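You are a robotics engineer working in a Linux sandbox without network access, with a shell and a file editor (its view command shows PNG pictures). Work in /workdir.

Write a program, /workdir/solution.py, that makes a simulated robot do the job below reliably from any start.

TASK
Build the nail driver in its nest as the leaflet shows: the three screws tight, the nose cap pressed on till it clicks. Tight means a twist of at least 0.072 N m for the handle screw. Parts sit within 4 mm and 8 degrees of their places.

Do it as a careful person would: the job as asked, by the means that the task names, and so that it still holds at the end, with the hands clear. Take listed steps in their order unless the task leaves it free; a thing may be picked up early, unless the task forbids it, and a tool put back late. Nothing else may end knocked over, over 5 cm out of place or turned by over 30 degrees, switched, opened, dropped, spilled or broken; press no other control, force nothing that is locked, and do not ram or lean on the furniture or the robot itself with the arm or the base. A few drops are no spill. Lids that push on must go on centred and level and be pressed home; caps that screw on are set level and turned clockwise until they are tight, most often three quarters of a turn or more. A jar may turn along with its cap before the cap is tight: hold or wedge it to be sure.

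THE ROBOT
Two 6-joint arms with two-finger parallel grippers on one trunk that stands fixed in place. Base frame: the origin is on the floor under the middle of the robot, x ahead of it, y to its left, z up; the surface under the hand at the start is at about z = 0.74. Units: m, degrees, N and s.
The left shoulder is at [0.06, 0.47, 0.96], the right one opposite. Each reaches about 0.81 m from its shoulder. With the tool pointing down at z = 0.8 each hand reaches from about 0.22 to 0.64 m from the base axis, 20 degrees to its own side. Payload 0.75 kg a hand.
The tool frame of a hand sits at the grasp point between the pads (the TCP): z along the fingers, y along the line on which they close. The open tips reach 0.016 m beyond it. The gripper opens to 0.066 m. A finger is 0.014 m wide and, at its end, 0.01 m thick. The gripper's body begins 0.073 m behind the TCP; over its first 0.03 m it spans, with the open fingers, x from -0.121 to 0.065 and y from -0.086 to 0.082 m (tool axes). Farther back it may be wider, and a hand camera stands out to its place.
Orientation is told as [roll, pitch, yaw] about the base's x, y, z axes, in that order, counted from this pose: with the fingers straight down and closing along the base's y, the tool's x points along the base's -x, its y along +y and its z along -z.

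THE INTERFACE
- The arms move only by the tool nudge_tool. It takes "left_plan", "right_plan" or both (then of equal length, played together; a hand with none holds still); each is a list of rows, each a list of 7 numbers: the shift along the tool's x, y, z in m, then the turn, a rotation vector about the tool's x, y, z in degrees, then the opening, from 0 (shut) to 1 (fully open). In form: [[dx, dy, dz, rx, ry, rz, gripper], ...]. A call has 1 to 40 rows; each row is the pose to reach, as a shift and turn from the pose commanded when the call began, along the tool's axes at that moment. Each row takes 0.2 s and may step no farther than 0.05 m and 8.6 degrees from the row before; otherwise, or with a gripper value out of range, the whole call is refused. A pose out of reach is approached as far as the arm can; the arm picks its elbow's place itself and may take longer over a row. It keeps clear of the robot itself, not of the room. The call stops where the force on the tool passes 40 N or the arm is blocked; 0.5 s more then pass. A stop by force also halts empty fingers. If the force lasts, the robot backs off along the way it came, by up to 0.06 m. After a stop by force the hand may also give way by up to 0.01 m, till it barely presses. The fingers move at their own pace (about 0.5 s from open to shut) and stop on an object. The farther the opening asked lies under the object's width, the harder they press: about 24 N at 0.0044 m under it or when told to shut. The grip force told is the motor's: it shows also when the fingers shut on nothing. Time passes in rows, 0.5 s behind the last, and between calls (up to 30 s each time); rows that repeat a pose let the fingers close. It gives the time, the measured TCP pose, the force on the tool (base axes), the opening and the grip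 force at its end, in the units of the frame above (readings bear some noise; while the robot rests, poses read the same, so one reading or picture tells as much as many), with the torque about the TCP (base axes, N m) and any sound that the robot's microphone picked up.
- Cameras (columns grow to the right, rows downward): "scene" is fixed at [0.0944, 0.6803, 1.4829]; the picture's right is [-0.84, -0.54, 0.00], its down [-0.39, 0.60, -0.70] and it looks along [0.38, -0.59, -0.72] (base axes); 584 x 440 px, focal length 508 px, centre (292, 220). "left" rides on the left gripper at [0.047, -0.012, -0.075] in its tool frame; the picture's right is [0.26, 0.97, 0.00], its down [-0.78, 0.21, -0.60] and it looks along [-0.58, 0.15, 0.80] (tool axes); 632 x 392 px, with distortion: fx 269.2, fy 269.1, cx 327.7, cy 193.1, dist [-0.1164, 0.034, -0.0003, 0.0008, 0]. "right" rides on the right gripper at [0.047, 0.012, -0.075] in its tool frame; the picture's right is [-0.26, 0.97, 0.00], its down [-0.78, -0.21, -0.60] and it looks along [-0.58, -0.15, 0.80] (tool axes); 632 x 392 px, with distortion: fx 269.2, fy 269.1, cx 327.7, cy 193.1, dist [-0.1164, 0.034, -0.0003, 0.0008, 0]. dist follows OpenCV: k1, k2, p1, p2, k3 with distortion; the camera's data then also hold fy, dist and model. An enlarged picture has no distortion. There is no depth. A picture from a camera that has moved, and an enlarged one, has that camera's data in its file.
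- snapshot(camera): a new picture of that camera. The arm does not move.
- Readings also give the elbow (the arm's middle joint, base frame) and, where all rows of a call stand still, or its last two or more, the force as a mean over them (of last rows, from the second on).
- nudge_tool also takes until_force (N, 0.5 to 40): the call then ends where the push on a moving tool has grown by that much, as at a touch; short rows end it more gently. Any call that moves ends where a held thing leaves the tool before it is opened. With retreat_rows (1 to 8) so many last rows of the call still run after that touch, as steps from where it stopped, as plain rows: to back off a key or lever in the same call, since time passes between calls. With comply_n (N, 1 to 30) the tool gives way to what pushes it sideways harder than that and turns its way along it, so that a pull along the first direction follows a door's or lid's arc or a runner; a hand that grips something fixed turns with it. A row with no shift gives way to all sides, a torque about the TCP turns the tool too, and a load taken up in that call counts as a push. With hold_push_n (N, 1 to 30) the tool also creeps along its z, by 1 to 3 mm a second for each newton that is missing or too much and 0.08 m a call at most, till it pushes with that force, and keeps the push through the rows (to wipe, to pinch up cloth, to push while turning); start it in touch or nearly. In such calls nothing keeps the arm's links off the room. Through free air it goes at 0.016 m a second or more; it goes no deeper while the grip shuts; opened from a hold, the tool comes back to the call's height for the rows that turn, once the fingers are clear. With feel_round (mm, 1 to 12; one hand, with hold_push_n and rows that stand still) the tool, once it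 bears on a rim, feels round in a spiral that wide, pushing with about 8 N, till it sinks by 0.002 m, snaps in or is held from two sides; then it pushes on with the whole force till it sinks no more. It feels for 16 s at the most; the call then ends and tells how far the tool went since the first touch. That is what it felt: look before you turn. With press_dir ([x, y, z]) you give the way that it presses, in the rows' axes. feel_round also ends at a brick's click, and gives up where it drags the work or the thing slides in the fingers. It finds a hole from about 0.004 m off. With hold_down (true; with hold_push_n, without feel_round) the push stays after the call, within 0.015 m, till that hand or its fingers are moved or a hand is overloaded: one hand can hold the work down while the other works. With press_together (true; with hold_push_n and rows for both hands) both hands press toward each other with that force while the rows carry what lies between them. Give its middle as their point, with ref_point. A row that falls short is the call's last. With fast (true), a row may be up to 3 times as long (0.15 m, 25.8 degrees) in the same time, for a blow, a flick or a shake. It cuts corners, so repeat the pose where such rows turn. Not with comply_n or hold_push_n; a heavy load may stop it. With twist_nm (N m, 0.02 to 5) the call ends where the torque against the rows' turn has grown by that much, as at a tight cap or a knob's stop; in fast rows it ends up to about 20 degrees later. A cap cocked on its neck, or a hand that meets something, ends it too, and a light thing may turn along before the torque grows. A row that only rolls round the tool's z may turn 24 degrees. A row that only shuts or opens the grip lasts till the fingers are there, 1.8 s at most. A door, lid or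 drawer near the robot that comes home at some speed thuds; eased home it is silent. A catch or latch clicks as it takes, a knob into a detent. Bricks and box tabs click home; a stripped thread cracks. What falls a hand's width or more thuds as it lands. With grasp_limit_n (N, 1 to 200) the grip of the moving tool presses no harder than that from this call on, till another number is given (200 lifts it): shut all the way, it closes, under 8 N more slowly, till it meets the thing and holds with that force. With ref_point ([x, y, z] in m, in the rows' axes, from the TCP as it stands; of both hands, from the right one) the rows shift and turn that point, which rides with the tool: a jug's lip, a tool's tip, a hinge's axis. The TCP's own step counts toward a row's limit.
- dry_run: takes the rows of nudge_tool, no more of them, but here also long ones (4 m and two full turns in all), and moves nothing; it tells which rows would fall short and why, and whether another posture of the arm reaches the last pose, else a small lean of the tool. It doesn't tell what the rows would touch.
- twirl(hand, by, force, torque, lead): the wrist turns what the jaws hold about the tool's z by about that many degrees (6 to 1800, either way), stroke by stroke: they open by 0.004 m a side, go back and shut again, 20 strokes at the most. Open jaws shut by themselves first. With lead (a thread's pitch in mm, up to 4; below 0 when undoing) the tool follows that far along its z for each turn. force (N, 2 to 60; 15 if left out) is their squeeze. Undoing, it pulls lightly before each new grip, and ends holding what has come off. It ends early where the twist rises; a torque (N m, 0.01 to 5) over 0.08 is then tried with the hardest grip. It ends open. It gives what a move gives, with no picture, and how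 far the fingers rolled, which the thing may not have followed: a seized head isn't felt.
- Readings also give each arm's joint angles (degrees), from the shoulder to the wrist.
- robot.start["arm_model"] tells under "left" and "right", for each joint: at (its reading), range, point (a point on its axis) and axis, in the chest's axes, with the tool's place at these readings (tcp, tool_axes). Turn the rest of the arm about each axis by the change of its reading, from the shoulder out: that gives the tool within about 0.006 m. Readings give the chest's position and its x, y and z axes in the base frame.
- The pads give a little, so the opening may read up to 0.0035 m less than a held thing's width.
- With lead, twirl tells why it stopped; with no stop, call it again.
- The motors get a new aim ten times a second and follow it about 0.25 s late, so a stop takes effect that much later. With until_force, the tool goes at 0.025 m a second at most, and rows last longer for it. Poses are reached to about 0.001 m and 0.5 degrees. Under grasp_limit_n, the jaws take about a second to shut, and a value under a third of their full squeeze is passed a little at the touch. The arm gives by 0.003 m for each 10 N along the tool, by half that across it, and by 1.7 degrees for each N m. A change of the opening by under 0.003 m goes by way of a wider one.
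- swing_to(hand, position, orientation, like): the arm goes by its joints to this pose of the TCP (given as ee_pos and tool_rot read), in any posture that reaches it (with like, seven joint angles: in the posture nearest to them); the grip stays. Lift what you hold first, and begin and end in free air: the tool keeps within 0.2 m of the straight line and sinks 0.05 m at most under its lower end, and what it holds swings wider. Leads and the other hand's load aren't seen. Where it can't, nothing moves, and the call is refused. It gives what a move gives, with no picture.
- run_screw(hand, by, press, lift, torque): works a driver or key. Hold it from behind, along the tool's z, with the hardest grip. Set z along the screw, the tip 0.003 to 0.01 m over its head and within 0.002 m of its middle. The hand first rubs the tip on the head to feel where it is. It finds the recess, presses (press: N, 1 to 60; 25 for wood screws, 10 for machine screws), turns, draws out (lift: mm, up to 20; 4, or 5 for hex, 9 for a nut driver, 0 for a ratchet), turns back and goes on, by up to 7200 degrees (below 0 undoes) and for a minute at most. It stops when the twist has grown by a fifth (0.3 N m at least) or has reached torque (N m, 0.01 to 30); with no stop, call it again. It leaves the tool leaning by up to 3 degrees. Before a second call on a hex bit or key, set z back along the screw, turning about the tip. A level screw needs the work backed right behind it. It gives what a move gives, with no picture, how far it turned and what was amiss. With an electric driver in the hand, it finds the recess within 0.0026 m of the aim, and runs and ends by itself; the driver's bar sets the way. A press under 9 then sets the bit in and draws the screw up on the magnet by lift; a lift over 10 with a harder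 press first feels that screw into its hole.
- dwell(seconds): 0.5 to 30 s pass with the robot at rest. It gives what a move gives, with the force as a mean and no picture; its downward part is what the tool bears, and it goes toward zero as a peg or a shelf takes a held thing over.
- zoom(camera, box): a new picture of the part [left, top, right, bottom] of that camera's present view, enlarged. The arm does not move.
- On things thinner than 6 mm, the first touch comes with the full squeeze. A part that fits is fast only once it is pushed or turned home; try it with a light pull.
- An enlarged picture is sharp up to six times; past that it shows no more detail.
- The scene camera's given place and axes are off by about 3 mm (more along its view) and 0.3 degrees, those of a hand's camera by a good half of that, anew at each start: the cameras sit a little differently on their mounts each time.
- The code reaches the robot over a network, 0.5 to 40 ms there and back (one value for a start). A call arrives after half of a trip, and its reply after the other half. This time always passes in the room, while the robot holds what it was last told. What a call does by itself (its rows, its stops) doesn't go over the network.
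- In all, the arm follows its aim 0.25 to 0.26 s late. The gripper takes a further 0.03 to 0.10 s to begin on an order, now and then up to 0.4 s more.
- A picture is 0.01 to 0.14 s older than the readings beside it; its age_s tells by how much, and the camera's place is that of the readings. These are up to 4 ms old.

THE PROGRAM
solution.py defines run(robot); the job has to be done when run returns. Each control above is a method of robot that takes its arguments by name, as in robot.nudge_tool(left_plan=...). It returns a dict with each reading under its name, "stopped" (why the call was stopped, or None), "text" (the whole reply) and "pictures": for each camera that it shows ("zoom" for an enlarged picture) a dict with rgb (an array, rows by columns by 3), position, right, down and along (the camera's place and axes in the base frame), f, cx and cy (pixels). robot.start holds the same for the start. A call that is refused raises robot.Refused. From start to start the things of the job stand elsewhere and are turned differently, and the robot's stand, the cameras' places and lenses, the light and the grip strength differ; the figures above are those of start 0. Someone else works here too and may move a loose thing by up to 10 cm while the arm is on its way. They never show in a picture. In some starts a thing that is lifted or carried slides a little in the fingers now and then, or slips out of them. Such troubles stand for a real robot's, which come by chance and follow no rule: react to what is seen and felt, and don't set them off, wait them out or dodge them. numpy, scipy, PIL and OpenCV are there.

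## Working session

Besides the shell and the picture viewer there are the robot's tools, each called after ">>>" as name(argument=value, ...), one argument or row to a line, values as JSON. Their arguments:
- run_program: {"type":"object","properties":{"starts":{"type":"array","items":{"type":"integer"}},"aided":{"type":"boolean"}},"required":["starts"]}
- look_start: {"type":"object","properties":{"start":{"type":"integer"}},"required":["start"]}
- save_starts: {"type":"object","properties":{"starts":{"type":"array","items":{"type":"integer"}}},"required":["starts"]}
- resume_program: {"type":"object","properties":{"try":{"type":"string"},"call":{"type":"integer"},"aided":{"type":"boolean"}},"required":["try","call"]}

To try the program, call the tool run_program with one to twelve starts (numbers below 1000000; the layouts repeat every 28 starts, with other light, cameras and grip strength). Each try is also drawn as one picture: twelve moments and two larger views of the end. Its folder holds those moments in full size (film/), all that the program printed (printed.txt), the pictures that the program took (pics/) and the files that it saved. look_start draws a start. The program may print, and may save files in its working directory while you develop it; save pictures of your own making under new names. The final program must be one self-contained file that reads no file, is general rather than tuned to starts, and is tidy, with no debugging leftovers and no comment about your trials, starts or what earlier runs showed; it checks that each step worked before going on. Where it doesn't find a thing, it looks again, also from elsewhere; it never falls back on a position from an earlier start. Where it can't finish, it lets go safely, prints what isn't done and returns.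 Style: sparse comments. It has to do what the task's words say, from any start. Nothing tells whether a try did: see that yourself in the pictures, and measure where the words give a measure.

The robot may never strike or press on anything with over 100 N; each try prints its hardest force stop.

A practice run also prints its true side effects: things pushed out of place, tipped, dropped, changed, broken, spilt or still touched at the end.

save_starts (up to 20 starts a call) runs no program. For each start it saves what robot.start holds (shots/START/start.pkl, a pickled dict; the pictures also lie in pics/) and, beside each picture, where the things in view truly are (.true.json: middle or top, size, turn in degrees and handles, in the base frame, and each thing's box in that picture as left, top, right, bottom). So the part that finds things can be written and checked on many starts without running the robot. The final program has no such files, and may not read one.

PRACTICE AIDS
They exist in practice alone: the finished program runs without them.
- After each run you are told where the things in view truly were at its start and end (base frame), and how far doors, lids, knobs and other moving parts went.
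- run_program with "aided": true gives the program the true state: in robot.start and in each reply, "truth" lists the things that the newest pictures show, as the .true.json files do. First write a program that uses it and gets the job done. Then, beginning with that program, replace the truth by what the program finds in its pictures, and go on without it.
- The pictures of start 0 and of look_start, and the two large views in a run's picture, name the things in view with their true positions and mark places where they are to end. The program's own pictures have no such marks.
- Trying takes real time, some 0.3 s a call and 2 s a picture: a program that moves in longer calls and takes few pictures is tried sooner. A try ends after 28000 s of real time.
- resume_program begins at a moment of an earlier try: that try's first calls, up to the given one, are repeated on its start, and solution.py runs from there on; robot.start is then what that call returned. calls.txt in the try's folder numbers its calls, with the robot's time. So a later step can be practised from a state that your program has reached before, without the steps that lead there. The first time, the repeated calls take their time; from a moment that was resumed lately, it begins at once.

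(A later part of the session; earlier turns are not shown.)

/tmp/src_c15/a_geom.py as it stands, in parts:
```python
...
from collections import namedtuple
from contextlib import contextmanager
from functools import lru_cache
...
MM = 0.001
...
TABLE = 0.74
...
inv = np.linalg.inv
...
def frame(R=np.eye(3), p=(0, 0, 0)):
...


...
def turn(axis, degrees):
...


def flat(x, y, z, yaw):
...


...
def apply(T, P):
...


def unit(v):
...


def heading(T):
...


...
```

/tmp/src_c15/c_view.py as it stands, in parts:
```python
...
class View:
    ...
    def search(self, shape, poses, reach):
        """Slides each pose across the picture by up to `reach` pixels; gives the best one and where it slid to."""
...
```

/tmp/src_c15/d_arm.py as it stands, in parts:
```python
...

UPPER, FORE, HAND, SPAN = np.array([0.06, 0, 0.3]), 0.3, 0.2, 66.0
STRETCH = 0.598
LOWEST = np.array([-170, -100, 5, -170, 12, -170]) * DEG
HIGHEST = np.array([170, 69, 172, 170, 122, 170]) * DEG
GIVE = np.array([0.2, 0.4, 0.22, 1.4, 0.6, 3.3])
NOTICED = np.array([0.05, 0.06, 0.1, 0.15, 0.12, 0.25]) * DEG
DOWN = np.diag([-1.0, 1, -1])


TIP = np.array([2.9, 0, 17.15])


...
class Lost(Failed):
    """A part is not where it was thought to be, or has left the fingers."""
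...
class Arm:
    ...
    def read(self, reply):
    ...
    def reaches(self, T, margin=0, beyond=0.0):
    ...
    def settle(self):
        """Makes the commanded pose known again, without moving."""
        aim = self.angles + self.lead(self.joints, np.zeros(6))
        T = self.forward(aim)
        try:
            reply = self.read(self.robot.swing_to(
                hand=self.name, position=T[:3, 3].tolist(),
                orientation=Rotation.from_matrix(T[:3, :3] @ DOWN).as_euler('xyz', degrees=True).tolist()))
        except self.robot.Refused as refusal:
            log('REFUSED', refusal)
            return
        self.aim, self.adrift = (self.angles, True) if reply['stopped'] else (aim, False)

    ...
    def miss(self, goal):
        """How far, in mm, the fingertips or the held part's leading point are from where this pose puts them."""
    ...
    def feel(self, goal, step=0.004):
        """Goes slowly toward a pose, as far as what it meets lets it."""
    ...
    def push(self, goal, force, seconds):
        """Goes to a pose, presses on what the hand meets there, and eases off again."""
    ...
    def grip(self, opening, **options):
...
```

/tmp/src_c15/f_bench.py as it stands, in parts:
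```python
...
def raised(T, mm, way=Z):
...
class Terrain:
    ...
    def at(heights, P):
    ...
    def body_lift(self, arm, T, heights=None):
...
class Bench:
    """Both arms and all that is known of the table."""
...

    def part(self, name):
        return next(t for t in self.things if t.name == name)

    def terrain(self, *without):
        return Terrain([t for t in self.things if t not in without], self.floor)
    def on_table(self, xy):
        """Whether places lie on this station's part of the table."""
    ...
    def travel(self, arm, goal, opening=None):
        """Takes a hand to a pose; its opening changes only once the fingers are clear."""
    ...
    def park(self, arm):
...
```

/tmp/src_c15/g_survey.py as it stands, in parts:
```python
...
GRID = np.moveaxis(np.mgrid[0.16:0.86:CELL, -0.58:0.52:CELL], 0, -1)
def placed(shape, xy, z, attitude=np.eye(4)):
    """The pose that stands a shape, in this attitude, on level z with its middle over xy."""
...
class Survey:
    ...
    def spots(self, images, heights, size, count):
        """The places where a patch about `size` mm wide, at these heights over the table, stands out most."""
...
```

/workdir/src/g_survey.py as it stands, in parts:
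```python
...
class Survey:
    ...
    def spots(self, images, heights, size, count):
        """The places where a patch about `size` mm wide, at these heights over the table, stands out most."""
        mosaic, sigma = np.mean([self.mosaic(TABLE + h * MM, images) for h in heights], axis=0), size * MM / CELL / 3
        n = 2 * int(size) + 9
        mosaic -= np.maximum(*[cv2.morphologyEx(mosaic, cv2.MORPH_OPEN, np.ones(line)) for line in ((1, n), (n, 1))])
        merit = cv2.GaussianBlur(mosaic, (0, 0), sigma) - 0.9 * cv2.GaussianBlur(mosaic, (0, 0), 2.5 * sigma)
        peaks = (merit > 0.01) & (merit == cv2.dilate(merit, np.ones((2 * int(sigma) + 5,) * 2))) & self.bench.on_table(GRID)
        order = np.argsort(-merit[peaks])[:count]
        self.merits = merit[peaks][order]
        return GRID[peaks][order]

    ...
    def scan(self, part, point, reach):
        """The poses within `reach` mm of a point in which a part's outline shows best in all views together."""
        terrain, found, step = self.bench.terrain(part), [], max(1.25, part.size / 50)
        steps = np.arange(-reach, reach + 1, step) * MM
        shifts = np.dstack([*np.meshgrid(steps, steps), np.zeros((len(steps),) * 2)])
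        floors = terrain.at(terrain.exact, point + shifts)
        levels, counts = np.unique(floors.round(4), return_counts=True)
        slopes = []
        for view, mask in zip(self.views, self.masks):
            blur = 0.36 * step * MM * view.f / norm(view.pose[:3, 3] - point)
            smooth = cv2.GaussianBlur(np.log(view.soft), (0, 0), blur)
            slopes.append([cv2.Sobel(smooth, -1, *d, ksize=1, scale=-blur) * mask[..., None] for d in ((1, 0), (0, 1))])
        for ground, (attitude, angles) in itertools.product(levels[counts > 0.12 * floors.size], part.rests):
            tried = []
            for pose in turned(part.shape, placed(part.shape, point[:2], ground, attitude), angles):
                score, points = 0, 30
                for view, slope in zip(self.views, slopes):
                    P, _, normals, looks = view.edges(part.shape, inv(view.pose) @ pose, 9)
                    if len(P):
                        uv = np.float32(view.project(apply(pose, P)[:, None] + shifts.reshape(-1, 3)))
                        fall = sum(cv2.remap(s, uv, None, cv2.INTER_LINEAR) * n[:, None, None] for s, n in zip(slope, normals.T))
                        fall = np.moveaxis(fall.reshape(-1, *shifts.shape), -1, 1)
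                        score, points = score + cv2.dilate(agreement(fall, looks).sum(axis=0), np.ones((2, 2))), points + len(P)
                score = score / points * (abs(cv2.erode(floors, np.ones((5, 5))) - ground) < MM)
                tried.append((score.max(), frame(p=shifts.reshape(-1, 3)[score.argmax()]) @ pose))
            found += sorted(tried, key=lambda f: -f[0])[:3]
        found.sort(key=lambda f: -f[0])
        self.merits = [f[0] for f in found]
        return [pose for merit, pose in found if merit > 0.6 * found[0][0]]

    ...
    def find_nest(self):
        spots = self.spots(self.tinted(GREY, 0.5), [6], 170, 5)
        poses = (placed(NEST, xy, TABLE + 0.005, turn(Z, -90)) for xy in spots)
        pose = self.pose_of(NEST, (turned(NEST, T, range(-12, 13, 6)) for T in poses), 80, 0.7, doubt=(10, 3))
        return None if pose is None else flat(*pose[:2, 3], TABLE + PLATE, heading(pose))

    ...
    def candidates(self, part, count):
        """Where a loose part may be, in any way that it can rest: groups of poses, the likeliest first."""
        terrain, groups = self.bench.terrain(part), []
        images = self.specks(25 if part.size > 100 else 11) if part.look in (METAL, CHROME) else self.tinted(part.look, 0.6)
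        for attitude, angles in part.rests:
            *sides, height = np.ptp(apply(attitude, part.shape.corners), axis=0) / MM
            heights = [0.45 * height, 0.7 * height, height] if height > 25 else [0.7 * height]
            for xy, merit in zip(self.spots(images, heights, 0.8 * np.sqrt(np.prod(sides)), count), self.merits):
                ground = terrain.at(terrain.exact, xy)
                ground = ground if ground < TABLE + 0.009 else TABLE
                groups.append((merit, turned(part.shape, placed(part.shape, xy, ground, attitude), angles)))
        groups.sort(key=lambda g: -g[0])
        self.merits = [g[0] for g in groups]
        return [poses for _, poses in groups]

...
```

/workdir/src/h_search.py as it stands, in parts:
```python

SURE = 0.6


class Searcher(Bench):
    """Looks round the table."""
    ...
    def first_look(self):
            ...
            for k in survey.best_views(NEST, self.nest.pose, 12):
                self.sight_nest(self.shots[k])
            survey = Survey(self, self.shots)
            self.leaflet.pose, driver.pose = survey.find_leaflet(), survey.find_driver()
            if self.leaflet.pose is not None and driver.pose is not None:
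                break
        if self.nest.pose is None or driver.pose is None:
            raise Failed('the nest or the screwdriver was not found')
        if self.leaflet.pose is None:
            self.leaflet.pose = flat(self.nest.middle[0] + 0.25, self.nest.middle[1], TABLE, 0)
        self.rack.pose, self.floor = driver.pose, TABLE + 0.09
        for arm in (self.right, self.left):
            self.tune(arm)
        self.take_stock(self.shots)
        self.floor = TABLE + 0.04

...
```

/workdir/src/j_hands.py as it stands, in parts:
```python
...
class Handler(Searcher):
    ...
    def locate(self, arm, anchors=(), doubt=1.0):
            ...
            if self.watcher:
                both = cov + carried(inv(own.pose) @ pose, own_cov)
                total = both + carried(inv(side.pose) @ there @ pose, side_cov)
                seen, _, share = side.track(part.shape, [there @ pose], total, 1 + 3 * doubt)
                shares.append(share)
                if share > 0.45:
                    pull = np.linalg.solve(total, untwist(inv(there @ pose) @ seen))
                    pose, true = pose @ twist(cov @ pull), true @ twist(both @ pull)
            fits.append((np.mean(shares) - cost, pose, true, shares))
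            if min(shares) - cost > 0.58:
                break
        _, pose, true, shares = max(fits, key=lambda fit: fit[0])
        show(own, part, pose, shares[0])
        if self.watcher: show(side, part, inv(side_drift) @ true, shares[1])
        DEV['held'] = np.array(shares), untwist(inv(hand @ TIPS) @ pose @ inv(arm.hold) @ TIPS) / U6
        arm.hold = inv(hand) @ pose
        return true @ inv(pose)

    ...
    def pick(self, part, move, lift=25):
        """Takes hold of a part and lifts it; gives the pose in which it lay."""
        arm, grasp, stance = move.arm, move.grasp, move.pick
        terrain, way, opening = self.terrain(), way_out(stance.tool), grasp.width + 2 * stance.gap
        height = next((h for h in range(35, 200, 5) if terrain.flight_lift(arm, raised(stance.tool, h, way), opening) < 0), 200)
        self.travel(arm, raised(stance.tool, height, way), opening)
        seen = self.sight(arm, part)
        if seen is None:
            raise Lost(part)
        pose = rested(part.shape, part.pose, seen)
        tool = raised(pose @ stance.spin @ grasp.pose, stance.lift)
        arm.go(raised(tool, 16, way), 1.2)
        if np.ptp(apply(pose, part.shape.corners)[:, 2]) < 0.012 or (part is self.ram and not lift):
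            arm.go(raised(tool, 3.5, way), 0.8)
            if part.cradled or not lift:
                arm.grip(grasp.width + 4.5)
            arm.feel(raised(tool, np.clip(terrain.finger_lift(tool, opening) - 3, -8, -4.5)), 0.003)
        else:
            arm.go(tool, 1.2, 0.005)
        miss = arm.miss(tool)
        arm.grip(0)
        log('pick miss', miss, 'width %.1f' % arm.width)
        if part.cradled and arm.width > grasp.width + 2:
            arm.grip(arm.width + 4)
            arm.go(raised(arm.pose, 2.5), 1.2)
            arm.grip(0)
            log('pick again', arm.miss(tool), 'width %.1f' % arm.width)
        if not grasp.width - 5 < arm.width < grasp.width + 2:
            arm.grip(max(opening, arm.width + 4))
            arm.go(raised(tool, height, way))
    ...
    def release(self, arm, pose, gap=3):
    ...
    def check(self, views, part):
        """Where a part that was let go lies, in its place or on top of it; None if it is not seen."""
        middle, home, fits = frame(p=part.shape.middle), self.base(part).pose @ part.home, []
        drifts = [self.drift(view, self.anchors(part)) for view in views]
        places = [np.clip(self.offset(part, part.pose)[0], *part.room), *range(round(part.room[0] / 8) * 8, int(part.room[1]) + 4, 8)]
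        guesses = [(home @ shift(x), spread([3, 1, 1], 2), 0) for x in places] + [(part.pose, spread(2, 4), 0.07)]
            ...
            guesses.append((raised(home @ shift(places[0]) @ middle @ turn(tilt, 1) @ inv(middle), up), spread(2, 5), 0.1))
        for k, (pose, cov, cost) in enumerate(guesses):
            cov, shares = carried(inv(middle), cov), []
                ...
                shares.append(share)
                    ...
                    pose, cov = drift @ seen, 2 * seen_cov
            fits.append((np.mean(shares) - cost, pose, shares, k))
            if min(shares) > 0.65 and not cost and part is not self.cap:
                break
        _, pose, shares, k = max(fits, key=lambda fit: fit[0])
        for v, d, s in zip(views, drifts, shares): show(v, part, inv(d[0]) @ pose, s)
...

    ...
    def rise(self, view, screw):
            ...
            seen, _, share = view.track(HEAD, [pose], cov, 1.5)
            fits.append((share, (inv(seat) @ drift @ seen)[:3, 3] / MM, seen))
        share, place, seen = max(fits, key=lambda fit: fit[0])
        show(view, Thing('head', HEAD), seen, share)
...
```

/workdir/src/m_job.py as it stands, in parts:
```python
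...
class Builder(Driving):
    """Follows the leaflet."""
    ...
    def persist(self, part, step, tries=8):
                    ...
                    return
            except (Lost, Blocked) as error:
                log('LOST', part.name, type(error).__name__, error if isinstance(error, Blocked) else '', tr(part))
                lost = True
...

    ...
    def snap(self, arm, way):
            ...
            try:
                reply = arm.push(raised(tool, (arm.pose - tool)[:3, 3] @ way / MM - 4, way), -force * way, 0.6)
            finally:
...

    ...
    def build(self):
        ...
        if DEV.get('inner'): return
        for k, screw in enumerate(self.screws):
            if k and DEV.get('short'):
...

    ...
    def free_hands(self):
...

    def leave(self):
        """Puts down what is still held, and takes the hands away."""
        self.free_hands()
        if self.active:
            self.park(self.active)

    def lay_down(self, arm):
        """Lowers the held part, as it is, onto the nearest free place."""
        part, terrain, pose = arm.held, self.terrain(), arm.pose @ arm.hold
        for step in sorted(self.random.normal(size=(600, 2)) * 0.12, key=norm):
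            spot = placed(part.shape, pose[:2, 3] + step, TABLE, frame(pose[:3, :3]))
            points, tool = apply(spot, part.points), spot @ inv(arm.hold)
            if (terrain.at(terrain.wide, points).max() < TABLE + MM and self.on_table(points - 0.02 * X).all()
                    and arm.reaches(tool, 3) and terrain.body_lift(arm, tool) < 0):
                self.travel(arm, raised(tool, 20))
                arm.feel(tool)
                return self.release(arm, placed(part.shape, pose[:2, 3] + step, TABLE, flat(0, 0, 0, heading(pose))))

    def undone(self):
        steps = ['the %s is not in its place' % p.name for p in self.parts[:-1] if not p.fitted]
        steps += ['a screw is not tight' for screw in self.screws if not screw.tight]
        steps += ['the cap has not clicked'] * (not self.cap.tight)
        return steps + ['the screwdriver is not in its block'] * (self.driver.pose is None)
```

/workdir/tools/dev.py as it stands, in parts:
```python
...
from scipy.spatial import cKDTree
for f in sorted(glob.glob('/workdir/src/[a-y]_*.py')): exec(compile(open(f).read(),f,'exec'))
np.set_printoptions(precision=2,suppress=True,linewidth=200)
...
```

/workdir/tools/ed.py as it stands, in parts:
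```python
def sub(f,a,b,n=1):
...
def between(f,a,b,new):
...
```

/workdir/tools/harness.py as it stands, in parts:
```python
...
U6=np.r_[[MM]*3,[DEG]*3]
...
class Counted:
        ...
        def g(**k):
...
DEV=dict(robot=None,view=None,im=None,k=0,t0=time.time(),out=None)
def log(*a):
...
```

```bash
cd /workdir && cat tools/main_exp.py; cat /tmp/p2.py; cat /tmp/t_exp.py
```

```text
def now():
    DEV['robot'].zoom(camera='right',box=[0,0,632,392]);T=DEV['robot'].truth
    return next((t for t in T if 'shaft' in t['name']),None),[t for t in T if t['name']=='handle screw']
class Exp(Builder):
    k=0
    def state(self,arm,seat):
        DEV['robot'].zoom(camera=arm.name,box=[0,0,632,392]);T=DEV['robot'].truth
        sh=next((t for t in T if 'shaft' in t['name']),None);S=[t for t in T if t['name']=='handle screw']
        el=next((t for t in T if t['name'].startswith('electric cross screwdriver') and 'centre' in t and 'shaft' not in t['name']),None)
        s=min(S,key=lambda t:norm(np.array(t['centre'])-seat[:3,3])) if S else None
        return sh,s,el
    def note(self,tag,arm,seat,tool,reply):
        sh,s,el=self.state(arm,seat)
        if not sh or not s: log(tag,'no truth');return 0
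        t,y=sh['now'],s['yaw']
        if self.last:
            d=self.last[0]-t;k=(self.last[1]-y+10)%360-10
            while k+360<d+15 and self.tot+k+360<2350 and self.tot<2150: k+=360
            ph=(self.last[0]-self.last[1]-self.ph0+45)%90-45
            self.tot+=k
            if 100<self.tot<2190 and k>50: self.ph0=t-y
            log(tag,'ph %d shaft %d screw +%d = %d'%(ph,d,k,self.tot),'CLICK' if 'click' in reply['text'] else '',reply['stopped'] or '','miss',arm.miss(tool).round(1),'B',((np.array(sh['pivot'])-s['centre'])/MM).round(0),'ax',sh['axis'][:2],'body z',el and el['centre'][2])
        self.last=t,y
    def jab(self,arm,goal,force,rows):
        q=arm.inverse(goal);way=np.where(abs(q-arm.joints)>NOTICED,np.sign(q-arm.joints),0)
        return arm.play(np.array([q+arm.lead(q,way,-force*Z)]*rows+[q+arm.lead(q,np.zeros(6))]*2)-arm.offsets)
    def run_down(self,arm,seat,height,anchors):
        self.last,self.tot,self.ph0=None,0,0
        tool,aside=arm.pose,np.zeros(2);self.note('start',arm,seat,tool,None)
        def goal(d=1.5): return frame(tool[:3,:3],np.r_[tool[:2,3]+aside,arm.pose[2,3]-d*MM])
        def correct():
            miss=(apply(tool,TIP*MM)-apply(arm.pose,TIP*MM))[:2]
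            aside[:]+=0.4*miss*max(1-MM/(norm(miss)+1e-9),0)
            return norm(miss)<9*MM
        hard=PLAN[DEV['start']][self.k]
        for n in range(9):
            F=7 if self.tot<1300 else hard
            before=self.tot
            self.note('press %d'%F,arm,seat,tool,arm.push(goal(),-F*Z,1.0 if F==7 else 1.2))
            if not correct() or (n==1 and self.tot<50): return False
            if self.tot>2195 or (n>3 and self.tot-before<15): break
        if self.k:
            trials=[(12,2),(16,2),(20,1),(16,1),(20,2),(25,1)]*4
            for F,rows in trials:
                self.note('jab %d x%d'%(F,rows),arm,seat,tool,self.jab(arm,goal(),F,rows))
                if not correct() or arm.miss(tool)[2]>height+(9 if self.k==1 else 13): break
        self.k+=1;self.locate(arm,anchors,2);log('held',*DEV['held'])
        return True
    def fingers(self,screw):
        seat=self.halves[0].pose@screw.home;terrain=self.terrain(screw)
        grasps=pinches((0,0,0.5),Y,9,0,0,[0]);best=None
        for arm in self.arms:
            for g in grasps:
                for sp in screw.spins[::3]:
                    T=seat@sp@g.pose@shift(1.5)
                    if all(arm.reaches(T@turn(Z,a),6) for a in (-150,-75,0,50)) and all(terrain.body_lift(arm,T@turn(Z,a))<0 for a in range(-150,51,25)):
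                        c=float(arm.strain(T))+abs(arm.inverse(T)[5])*.1
                        if not best or c<best[0]: best=c,arm,T
        if not best: return log('no finger pose')
        _,arm,T=best
        self.travel(arm,raised(T,35),20)
        view=self.glance(arm,screw);drift=self.drift(view,[self.nest,self.halves[0]])[0];T=inv(drift)@T
        def roll(tag,step,n):
            for _ in range(n):
                a=arm.aim+np.r_[0,0,0,0,0,arm.side*step*DEG]
                r=arm.play([a]*3)
                s=self.state(arm,seat)[1]
                log(tag,'roll %.1f'%(arm.side*arm.angles[5]/DEG),'lag %.2f'%(arm.side*(arm.aim-arm.angles)[5]/DEG),'M %.3f'%(np.array(r[arm.name+'_moment'])@arm.pose[:3,2]),'w %.1f'%arm.width,r[arm.name+'_finger_force'],'yaw',s and s['yaw'],r['stopped'] or '')
        arm.go(raised(T,16),1.0);roll('air+',4,6);roll('air-',-4,6)
        arm.go(raised(T,6),0.8);arm.grip(14);arm.feel(raised(T,-3),0.003);log('touch',arm.miss(T));arm.grip(0);log('width',arm.width)
        if arm.width>5:
            roll('tighten',4,10);roll('loosen',-9,14);roll('tighten',7,20)
        arm.grip(18);arm.go(raised(arm.pose,35))
    def build(self):
        self.first_look()
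        self.assign_holes()
        for screw in self.screws: self.persist(screw,lambda:self.clear_away(screw))
        for part in self.parts[:8]:
            if part in self.parts[1:7]: part.fitted=True;continue
            self.persist(part,lambda:part.fitted or self.fit(part))
        self.close_up()
        for screw in self.screws:
            self.assign_holes();self.persist(screw,lambda:screw.fitted or self.fit(screw))
        checkpoint(self,'driver')
        try: self.drive()
        except Failed: log(traceback.format_exc())
        try: self.free_hands()
        except Failed: log(traceback.format_exc())
        checkpoint(self,'driven')
        for screw in self.screws[:2]:
            try: self.fingers(screw)
            except Failed: log(traceback.format_exc())
PLAN={}
def run(robot):
    cv2.setNumThreads(1)
    B=begin(robot,Exp)
    import re
    DEV['start']=k=int(re.search(r'start(\d+)',os.getcwd())[1]);PLAN[k]=(7,13,17) if k<230 else (7,16,12)
    try: B.build()
    except Abort: log('ABORT');return
    except Exception: log(traceback.format_exc())
    B.leave()
import re,glob
for d in sorted(glob.glob('/workdir/runs/039_*')+glob.glob('/workdir/runs/04*')):
    seq=[];last=None;tot=0
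    try: L=open(d+'/log.txt').read().split('\n')
    except: continue
    for l in L+[' peck sz0 turn 0 yaw 0']:
        m=re.search(r' (peck|press (\d+)) .*sz(-?\d+) .*turn (-?\d+) yaw (-?\d+)',l)
        if not m: continue
        t,y=int(m[4]),int(m[5])
        if m[1]=='peck':
            if seq: print(d[-12:],' '.join(seq))
            seq=[];tot=0
        elif last:
            s=last[0]-t;k=(last[1]-y+10)%360-10
            while k+360<s+15 and tot+k+360<2350: k+=360
            tot+=k;seq.append('%s:%d%s'%(m[2],tot,'*' if 'click' in l else ''))
        last=t,y
import sys,pickle,os
os.makedirs('/tmp/x_start226',exist_ok=True);os.chdir('/tmp/x_start226')
src=open('/workdir/tools/mock.py').read().replace(".split('# ---- development harness')[0]","").replace("G.update(log=log,show=lambda *a:0,tr=lambda p:'',off=lambda p:'',bit=lambda:'',said=lambda r:'',checkpoint=lambda *a:0,DEV={},","G.update(log=log,show=lambda *a:0,tr=lambda p:'',off=lambda p:'',bit=lambda:'',said=lambda r:'',checkpoint=lambda *a:0,")
src=src.replace("return {'pictures':{'zoom'","return {'truth':[dict(name='x shaft',now=-s.n*200,pivot=[0,0,0],axis=[0,0,1]),dict(name='handle screw',yaw=-s.n*200%360,centre=[0,0,0])],'pictures':{'zoom'")
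exec(src)
--
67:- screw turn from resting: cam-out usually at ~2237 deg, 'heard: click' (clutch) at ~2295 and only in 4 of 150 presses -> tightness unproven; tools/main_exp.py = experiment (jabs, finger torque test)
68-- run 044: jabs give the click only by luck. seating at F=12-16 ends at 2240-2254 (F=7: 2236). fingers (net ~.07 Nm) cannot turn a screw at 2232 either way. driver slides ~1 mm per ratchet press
```

```bash
cd /workdir && grep -h -E 'TW|twist|FING|fing|roll' runs/044_start226/log.txt | cut -c1-220 | head -70
```

```text
44 57s fingers left [1. 1. 1. 1. 1. 1. 1.] [-1.25  2.21  1.16]
44 57s fingers right [0.62 0.63 1.   1.   1.   1.   1.  ] [-1.59 -0.88  1.15]
```

```bash
cd /workdir && for s in 226 238 251; do echo == $s; grep -h -E ' (air|touch|width|tighten|loosen|no finger)' runs/044_start$s/log.txt | cut -c1-110 | awk 'NR<=46' | awk 'NR%2==1 || /touch|width/'; done; grep -h -E 'press [0-9]+ ph|CLICK' runs/044_start*/log.txt | cut -c1-150 | head -50
```

```text
== 226
102 244s pick miss [ 0.34  1.05 -0.42] width 7.9
122 280s pick miss [ 0.22  0.2  -0.18] width 39.7
158 343s pick miss [ 0.76 -0.08  0.72] width 31.6
196 425s pick miss [-0.67 -0.96 -0.37] width 8.1
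225 487s pick miss [0.08 0.26 0.28] width 8.0
255 552s pick miss [0.05 0.85 0.81] width 8.2
287 622s pick miss [-0.75  0.23 -1.38] width 41.6
== 238
104 245s pick miss [ 0.03 -0.75 -0.82] width 7.8
128 288s pick miss [ 0.52 -1.86  1.81] width 7.7
148 322s pick miss [ 1.09  0.46 -0.3 ] width 39.6
181 377s pick miss [-0.36  0.15  1.71] width 39.9
223 461s pick miss [-0.89  0.32  0.26] width 7.6
251 509s pick miss [-0.25  0.34 -1.15] width 7.9
302 592s pick miss [-0.27 -0.26 -1.1 ] width 7.7
330 646s pick miss [-0.51  0.6  -0.25] width 41.7
542 1158s air+ roll 5.1 lag 0.09 M -0.089 w 19.8 0.1 yaw -72.0 
546 1161s air+ roll 13.2 lag -0.01 M -0.050 w 19.8 0.1 yaw -72.0 
550 1164s air+ roll 21.0 lag 0.19 M -0.100 w 19.8 0.1 yaw -72.0 
554 1168s air- roll 21.3 lag -0.11 M -0.021 w 19.8 0.2 yaw -72.0 
558 1170s air- roll 13.3 lag -0.11 M -0.041 w 19.8 0.1 yaw -72.0 
562 1174s air- roll 5.4 lag -0.21 M 0.081 w 19.8 0.0 yaw -72.0 
567 1183s touch [-0.74  0.37  0.79]
568 1185s width 7.6
570 1188s tighten roll 4.6 lag 0.57 M -0.091 w 7.6 32.5 yaw -71.0 
574 1194s tighten roll 12.7 lag 0.47 M -0.100 w 7.7 33.3 yaw -72.0 
578 1202s tighten roll 20.6 lag 0.57 M -0.110 w 7.6 33.1 yaw -72.0 
582 1208s tighten roll 28.6 lag 0.57 M -0.090 w 7.9 32.9 yaw -72.0 
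586 1215s tighten roll 36.8 lag 0.37 M -0.101 w 7.7 33.1 yaw -72.0 
590 1222s loosen roll 33.1 lag -0.93 M 0.161 w 7.8 33.1 yaw -71.0 
594 1229s loosen roll 14.8 lag -0.63 M 0.121 w 7.7 32.7 yaw -71.0 
598 1237s loosen roll -3.1 lag -0.73 M 0.131 w 7.8 32.7 yaw -70.0 
602 1244s loosen roll -21.3 lag -0.53 M 0.111 w 8.0 33.0 yaw -70.0 
606 1252s loosen roll -38.9 lag -0.93 M 0.110 w 7.4 33.2 yaw -69.0 
610 1261s loosen roll -57.2 lag -0.63 M 0.089 w 7.8 33.0 yaw -69.0 
614 1268s loosen roll -75.6 lag -0.23 M 0.018 w 7.4 33.1 yaw -69.0 
== 251
108 248s pick miss [ 0.08 -0.63 -0.6 ] width 39.7
141 312s pick miss [-1.    1.26  0.15] width 40.2
185 439s pick miss [-0.05 -0.01 -0.83] width 8.0
215 494s pick miss [0.17 0.9  0.15] width 8.0
250 560s pick miss [-0.87 -0.79  0.27] width 7.9
283 615s pick miss [ 0.5  -0.73  1.17] width 41.9
507 1121s air+ roll -0.9 lag 0.36 M -0.080 w 19.8 0.1 yaw 100.0 
511 1124s air+ roll 7.1 lag 0.36 M 0.011 w 19.8 0.1 yaw 100.0 
515 1127s air+ roll 15.3 lag 0.16 M 0.001 w 19.8 0.0 yaw 100.0 
519 1130s air- roll 16.1 lag -0.64 M 0.111 w 19.8 0.0 yaw 100.0 
523 1133s air- roll 7.4 lag 0.06 M -0.011 w 19.8 0.1 yaw 100.0 
527 1136s air- roll -0.5 lag -0.04 M 0.019 w 19.8 0.0 yaw 100.0 
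535 1152s touch [-0.76  0.33  0.89]
536 1156s width 7.7
538 1159s tighten roll -1.0 lag 0.46 M -0.040 w 7.7 21.6 yaw 100.0 
542 1170s tighten roll 6.8 lag 0.66 M -0.020 w 7.7 22.0 yaw 100.0 
546 1186s tighten roll 15.0 lag 0.46 M -0.019 w 7.8 21.8 yaw 100.0 
550 1193s tighten roll 22.6 lag 0.86 M -0.181 w 7.7 22.2 yaw 99.0 
554 1201s tighten roll 31.2 lag 0.26 M -0.059 w 8.1 22.0 yaw 99.0 
558 1208s loosen roll 27.2 lag -0.74 M 0.121 w 8.0 22.1 yaw 100.0 
562 1215s loosen roll 9.0 lag -0.54 M 0.170 w 7.8 21.8 yaw 101.0 
566 1224s loosen roll -8.8 lag -0.74 M 0.160 w 7.9 21.8 yaw 101.0 
570 1233s loosen roll -26.8 lag -0.74 M 0.150 w 7.9 22.5 yaw 102.0 
574 1242s loosen roll -45.0 lag -0.54 M 0.180 w 8.0 22.1 yaw 102.0 
578 1255s loosen roll -63.1 lag -0.44 M 0.140 w 8.5 22.0 yaw 102.0 
582 1279s loosen roll -81.1 lag -0.44 M 0.090 w 8.4 22.0 yaw 102.0 
586 1297s tighten roll -84.0 lag 0.46 M 0.030 w 7.8 22.2 yaw 102.0 
308 661s press 7 ph 24 shaft 480 screw +477 = 477   miss [-0.4  0.1  0.7] B [ 0.  0. 13.] ax [-0.01, 0.0] body z 0.939
310 670s press 7 ph 0 shaft 320 screw +316 = 793   miss [1.  0.9 2.6] B [ 0.  0. 12.] ax [-0.01, 0.0] body z 0.938
312 680s press 7 ph 0 shaft 398 screw +384 = 1177   miss [0.7 0.2 4.4] B [ 0.  0. 11.] ax [-0.01, 0.0] body z 0.936
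314 693s press 7 ph 0 shaft 619 screw +618 = 1795   miss [1.1 0.3 5.2] B [ 0.  0. 12.] ax [-0.01, 0.0] body z 0.935
316 706s press 7 ph 0 shaft 623 screw +444 = 2239   miss [0.9 1.7 5.7] B [ 0.  0. 13.] ax [-0.01, -0.01] body z 0.935
339 752s press 7 ph 19 shaft 392 screw +378 = 378   miss [ 0.9 -0.3  1.4] B [ 0.  0. 13.] ax [0.0, -0.01] body z 0.939
341 759s press 7 ph 0 shaft 633 screw +628 = 1006   miss [ 0.8 -0.4  3.6] B [ 0.  0. 12.] ax [0.0, 0.0] body z 0.937
343 767s press 7 ph 0 shaft 689 screw +687 = 1693   miss [ 0.  -0.7  4.9] B [ 0.  0. 11.] ax [0.0, 0.0] body z 0.935
345 775s press 13 ph 0 shaft 820 screw +547 = 2240   miss [0.7 2.  6.2] B [ 0.  0. 12.] ax [-0.01, -0.02] body z 0.935
351 788s jab 20 x1 ph -3 shaft 138 screw +49 = 2298 CLICK  miss [ 0.1 -0.2  7.8] B [ 0.  0. 12.] ax [0.0, -0.01] body z 0.934
402 884s press 7 ph -4 shaft 744 screw +745 = 745   miss [-0.3 -0.3  0.8] B [ 0.  0. 11.] ax [0.0, 0.01] body z 0.937
404 892s press 7 ph 0 shaft 803 screw +803 = 1548   miss [0.2 1.8 2.8] B [ 0.  0. 11.] ax [0.0, 0.0] body z 0.935
406 900s press 17 ph 0 shaft 1124 screw +673 = 2221   miss [ 1.1  5.9 11. ] B [ 0.  0. 11.] ax [-0.01, -0.02] body z 0.934
355 697s press 7 ph -6 shaft 366 screw +368 = 368   miss [-0.3  0.5  2.9] B [ 0.  0. 12.] ax [-0.01, 0.0] body z 0.938
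357 712s press 7 ph 0 shaft 709 screw +710 = 1078   miss [ 0.4 -0.4  4.5] B [ 0.  0. 11.] ax [-0.01, 0.0] body z 0.936
359 726s press 7 ph 0 shaft 755 screw +755 = 1833   miss [-0.8 -0.9  5.5] B [ 0.  0. 12.] ax [-0.01, -0.01] body z 0.935
361 737s press 7 ph 0 shaft 321 screw +322 = 2155   miss [ 0.7 -0.7  6.5] B [ 0.  0. 11.] ax [-0.01, 0.0] body z 0.934
363 745s press 7 ph 0 shaft 419 screw +83 = 2238   miss [-0.3 -1.8  5.7] B [ 0.  0. 13.] ax [0.0, 0.0] body z 0.935
388 792s press 7 ph -20 shaft 576 screw +569 = 569   miss [0.1 0.1 2. ] B [ 0. -1. 12.] ax [0.0, -0.01] body z 0.938
390 798s press 7 ph 0 shaft 716 screw +708 = 1277   miss [-0.5 -0.4  3.2] B [ 0.  0. 13.] ax [0.0, -0.01] body z 0.937
392 804s press 7 ph 0 shaft 569 screw +554 = 1831   miss [-0.4 -0.8  3.9] B [ 0. -1. 13.] ax [0.0, -0.01] body z 0.936
394 812s press 16 ph 0 shaft 1092 screw +417 = 2248   miss [0.9 2.5 8.4] B [ 0.  0. 13.] ax [0.0, -0.02] body z 0.935
466 966s press 7 ph 3 shaft 457 screw +449 = 449   miss [ 0.1 -0.2  2.3] B [ 0.  0. 12.] ax [0.0, 0.0] body z 0.938
468 975s press 7 ph 0 shaft 844 screw +846 = 1295   miss [ 0.4 -0.8  4. ] B [ 0.  0. 12.] ax [0.0, -0.01] body z 0.936
470 984s press 7 ph 0 shaft 706 screw +707 = 2002   miss [ 0.4 -0.4  6.5] B [ 0.  0. 11.] ax [0.0, 0.0] body z 0.934
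472 996s press 12 ph 0 shaft 797 screw +247 = 2249   miss [ 0.3 -1.5  7.3] B [ 0.  0. 12.] ax [0.0, 0.0] body z 0.934
514 1098s jab 20 x1 ph -3 shaft 112 screw +23 = 2300 CLICK  miss [-0.3 -0.  12.4] B [ 0.  0. 12.] ax [0.0, -0.01] body z 0.934
333 706s press 7 ph 9 shaft 783 screw +776 = 776   miss [-0.1 -0.6  2.4] B [ 0.  0. 11.] ax [-0.01, -0.01] body z 0.937
335 720s press 7 ph 0 shaft 824 screw +822 = 1598   miss [-0.6 -0.4  3.7] B [ 0.  0. 11.] ax [-0.01, -0.01] body z 0.935
337 731s press 7 ph 0 shaft 593 screw +583 = 2181   miss [0.1 0.3 5.4] B [ 0.  0. 12.] ax [-0.01, -0.01] body z 0.934
339 737s press 7 ph 0 shaft 375 screw +51 = 2232   miss [-1.2 -3.   4.4] B [ 0.  0. 13.] ax [0.01, 0.0] body z 0.935
377 806s press 7 ph 2 shaft 799 screw +798 = 798   miss [-1.7 -0.2  0.9] B [ 0.  1. 12.] ax [0.01, -0.02] body z 0.937
379 812s press 7 ph 0 shaft 215 screw +210 = 1008   miss [-0.   1.1  1.2] B [ 0.  1. 12.] ax [0.0, -0.02] body z 0.937
381 818s press 7 ph 0 shaft 708 screw +708 = 1716   miss [0.4 0.7 3.7] B [ 0.  0. 12.] ax [0.01, -0.02] body z 0.935
383 826s press 16 ph 0 shaft 1169 screw +538 = 2254   miss [1.3 0.5 8. ] B [ 0.  0. 12.] ax [0.0, 0.0] body z 0.935
431 929s press 7 ph 3 shaft 722 screw +722 = 722   miss [-0.6 -1.3  0.7] B [ 0. -1. 11.] ax [0.0, -0.01] body z 0.937
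433 937s press 7 ph 0 shaft 547 screw +543 = 1265   miss [-0.5 -0.   2.3] B [ 0.  0. 12.] ax [0.0, -0.01] body z 0.936
435 948s press 7 ph 0 shaft 652 screw +651 = 1916   miss [ 0.  -0.1  3.6] B [ 0.  0. 11.] ax [0.0, -0.01] body z 0.934
437 957s press 12 ph 0 shaft 789 screw +336 = 2252   miss [ 0.1 -0.9  5.7] B [ 0.  0. 12.] ax [0.0, 0.0] body z 0.934
```

```bash
cd /workdir && cp -r src /tmp/src_c16 && cat > /tmp/e1.py <<'EOF'
exec(open('/workdir/tools/ed.py').read())
sub('d_arm.py',"""except self.robot.Refused as refusal:
            log('REFUSED', refusal)""","""except self.robot.Refused:
            log('REFUSED')""")
sub('d_arm.py',"raise Lost(part)","raise Lost('the %s has left the fingers' % part.name)")
sub('d_arm.py',"DOWN = np.diag([-1.0, 1, -1])\n\n\nTIP","DOWN = np.diag([-1.0, 1, -1])\nTIP")
sub('d_arm.py',"UPPER, FORE, HAND, SPAN = np.array([0.06, 0, 0.3]), 0.3, 0.2, 66.0\nSTRETCH = 0.598\n","UPPER, FORE, HAND, STRETCH = np.array([0.06, 0, 0.3]), 0.3, 0.2, 0.598\n")
sub('d_arm.py',"GIVE = np.array([0.2, 0.4, 0.22, 1.4, 0.6, 3.3])\n","GIVE = np.array([0.2, 0.4, 0.22, 1.4, 0.6, 3.3])  # degrees for each N m\n")
sub('d_arm.py',"TIP = np.array([2.9, 0, 17.15])\n","SPAN, TIP = 66.0, np.array([2.9, 0, 17.15])  # mm\n")
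sub('f_bench.py',"""    def part(self, name):
        return next(t for t in self.things if t.name == name)

""","")
sub('j_hands.py',"""        if seen is None:
            raise Lost(part)""","""        if seen is None:
            raise Lost('the %s has moved' % part.name)""")
sub('j_hands.py',"            raise Lost(part)\n        hand","            raise Lost('the fingers missed the %s' % part.name)\n        hand")
sub('j_hands.py',"        miss = arm.miss(tool)\n        arm.grip(0)\n        log('pick miss', miss, 'width %.1f' % arm.width)","        log('pick miss', arm.miss(tool))\n        arm.grip(0)\n        log('pick width %.1f' % arm.width)")
sub('m_job.py',"error if isinstance(error, Blocked) else ''","error")
sub('g_survey.py','''stands out most."""''','''stands out most.

        Gives (place, merit) pairs.
        """''')
sub('g_survey.py',"""        self.merits = merit[peaks][order]
        return GRID[peaks][order]""","""        return zip(GRID[peaks][order], merit[peaks][order])""")
s=open('/workdir/src/g_survey.py').read()
s=s.replace("for xy in spots","for xy, _ in spots").replace("        self.merits = [f[0] for f in found]\n","").replace("        self.merits = [g[0] for g in groups]\n","")
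s=s.replace("in zip(self.spots(images, heights, 0.8 * np.sqrt(np.prod(sides)), count), self.merits):","in self.spots(images, heights, 0.8 * np.sqrt(np.prod(sides)), count):")
open('/workdir/src/g_survey.py','w').write(s)
sub('h_search.py',"\nSURE = 0.6\n","\n\nSURE = 0.6\n")
sub('h_search.py',"""        if self.leaflet.pose is None:
""","""        if self.leaflet.pose is None:  # keep clear of the room behind the nest
""")
sub('a_geom.py',"from contextlib import contextmanager","from contextlib import contextmanager, suppress")
between('m_job.py',"    def leave(self):","    def undone(self):",'''    def leave(self):
        """Puts down what is still held, and takes the hands away."""
        with suppress(Failed):
            self.free_hands()
        for arm in self.arms:
            if arm.held:
                self.lay_down(arm)
        if self.active:
            self.park(self.active)

    def lay_down(self, arm):
        """Lowers the held part onto the nearest free place: as it is, but the screwdriver on its side."""
        part, terrain, pose = arm.held, self.terrain(), arm.pose @ arm.hold
        attitude = turn(unit(np.cross(Z, arm.pose[:3, 2])), 90 * (part is self.driver)) @ frame(pose[:3, :3])
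        for step in sorted(self.random.normal(size=(600, 2)) * 0.12, key=norm):
            spot = placed(part.shape, pose[:2, 3] + step, TABLE, attitude)
            points, tool = apply(spot, part.points), spot @ inv(arm.hold)
            if (terrain.at(terrain.wide, points).max() < TABLE + MM and self.on_table(points - 0.02 * X).all()
                    and arm.reaches(tool, 3) and terrain.body_lift(arm, tool) < 0):
                self.travel(arm, raised(tool, 20))
                arm.feel(tool)
                upright = placed(part.shape, pose[:2, 3] + step, TABLE, flat(0, 0, 0, heading(pose)))
                return self.release(arm, spot if part is self.driver else upright)

''')
sub('m_job.py',"* (self.driver.pose is None)","* (self.driver.pose is None or self.driver.pose[2, 2] < 0.9)")
EOF
python /tmp/e1.py && grep -n 'merits\|\.part(' src/*.py tools/*.py | cut -c1-140 | head
cat >> tools/harness.py <<'EOF'
Bench.part=lambda self,name: next(t for t in self.things if t.name==name)
EOF
cat > tools/main.py <<'EOF'


def run(robot):
    cv2.setNumThreads(1)
    builder = Builder(robot)
    for step in (builder.build, builder.leave):
        try:
            step()
        except Exception as error:
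            print('Stopped:', error)
    print('\n'.join('Not done: ' + step for step in builder.undone()) or 'The nail driver is built.')
EOF
cat > tools/tidy.py <<'EOF'
# writes the final file: src without the development lines
import glob,re,sys
s=''.join(open(f).read() for f in sorted(glob.glob('/workdir/src/[a-y]_*.py')))+open('/workdir/tools/main.py').read()
s=re.sub(r"(?m)^ *if (k and )?DEV\.get\('short'\).*\n.*\n *continue\n",'',s)
s=re.sub(r"(?m)^ *(log\(|show\(|checkpoint\(|DEV\[|if DEV\.|(if|for) .*: show\().*\n",'',s)
for a,b in [
 ("pose, true, shares))","pose, true))"),("_, pose, true, shares = max","_, pose, true = max"),
 ("for k, (pose, cov, cost) in enumerate(guesses):","for pose, cov, cost in guesses:"),("pose, shares, k))","pose, shares))"),("_, pose, shares, k = max","_, pose, shares = max"),
 ("for k, screw in enumerate(self.screws):","for screw in self.screws:"),
 ("except (Lost, Blocked) as error:","except (Lost, Blocked):"),
 ("/ MM, seen))\n        share, place, seen = max","/ MM))\n        share, place = max"),
 ("reply = arm.push(raised(tool, (arm.pose","arm.push(raised(tool, (arm.pose"),
 ]:
    assert s.count(a)==1,(a,s.count(a));s=s.replace(a,b)
s=re.sub(r"\n+(# -{20,})",r"\n\n\n\1",s)
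assert not re.search(r"\b(DEV|log|show|checkpoint|U6)\b",s.replace('np.log','').replace('log RGB','').replace('show ','').replace('show.','')),re.findall(r".*\b(?:DEV|log|checkpoint|U6)\b.*",s.replace('np.log',''))
open(sys.argv[1],'w').write(s)
EOF
python tools/tidy.py /tmp/tidy.py && python tools/lint.py /tmp/tidy.py && wc /tmp/tidy.py
cat > tools/lint2.py <<'EOF'
import ast,sys
src=open(sys.argv[1]).read();t=ast.parse(src)
for f in ast.walk(t):
    if isinstance(f,ast.FunctionDef):
        st={n.id for n in ast.walk(f) if isinstance(n,ast.Name) and isinstance(n.ctx,ast.Store)}|{a.arg for a in f.args.args}
        ld={n.id for n in ast.walk(f) if isinstance(n,ast.Name) and isinstance(n.ctx,ast.Load)}
        if st-ld-{'_','self'}: print(f.name,st-ld-{'_','self'})
print('long',[(i+1,len(l)) for i,l in enumerate(src.split('\n')) if len(l)>130])
EOF
python tools/lint2.py /tmp/tidy.py
```

```text
tools/lay.py:20:        t=T['electric cross screwdriver'][0];B.rack.pose=B.part('driver').pose=flat(*t['centre'][:2],TABLE+.006,t['yaw']*DEG
tools/vdev.py:6:        bl.append((BB.part(n).shape if isinstance(n,str) else (PALM if n>70 else fingers(n)),T))
undefined set()
self attrs set()
unused {'run', '_'}
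  2196  14266 112939 /tmp/tidy.py
long [(369, 133), (399, 131), (794, 139), (814, 133), (1464, 131), (1610, 131), (1756, 134), (1764, 137), (2041, 139)]
```

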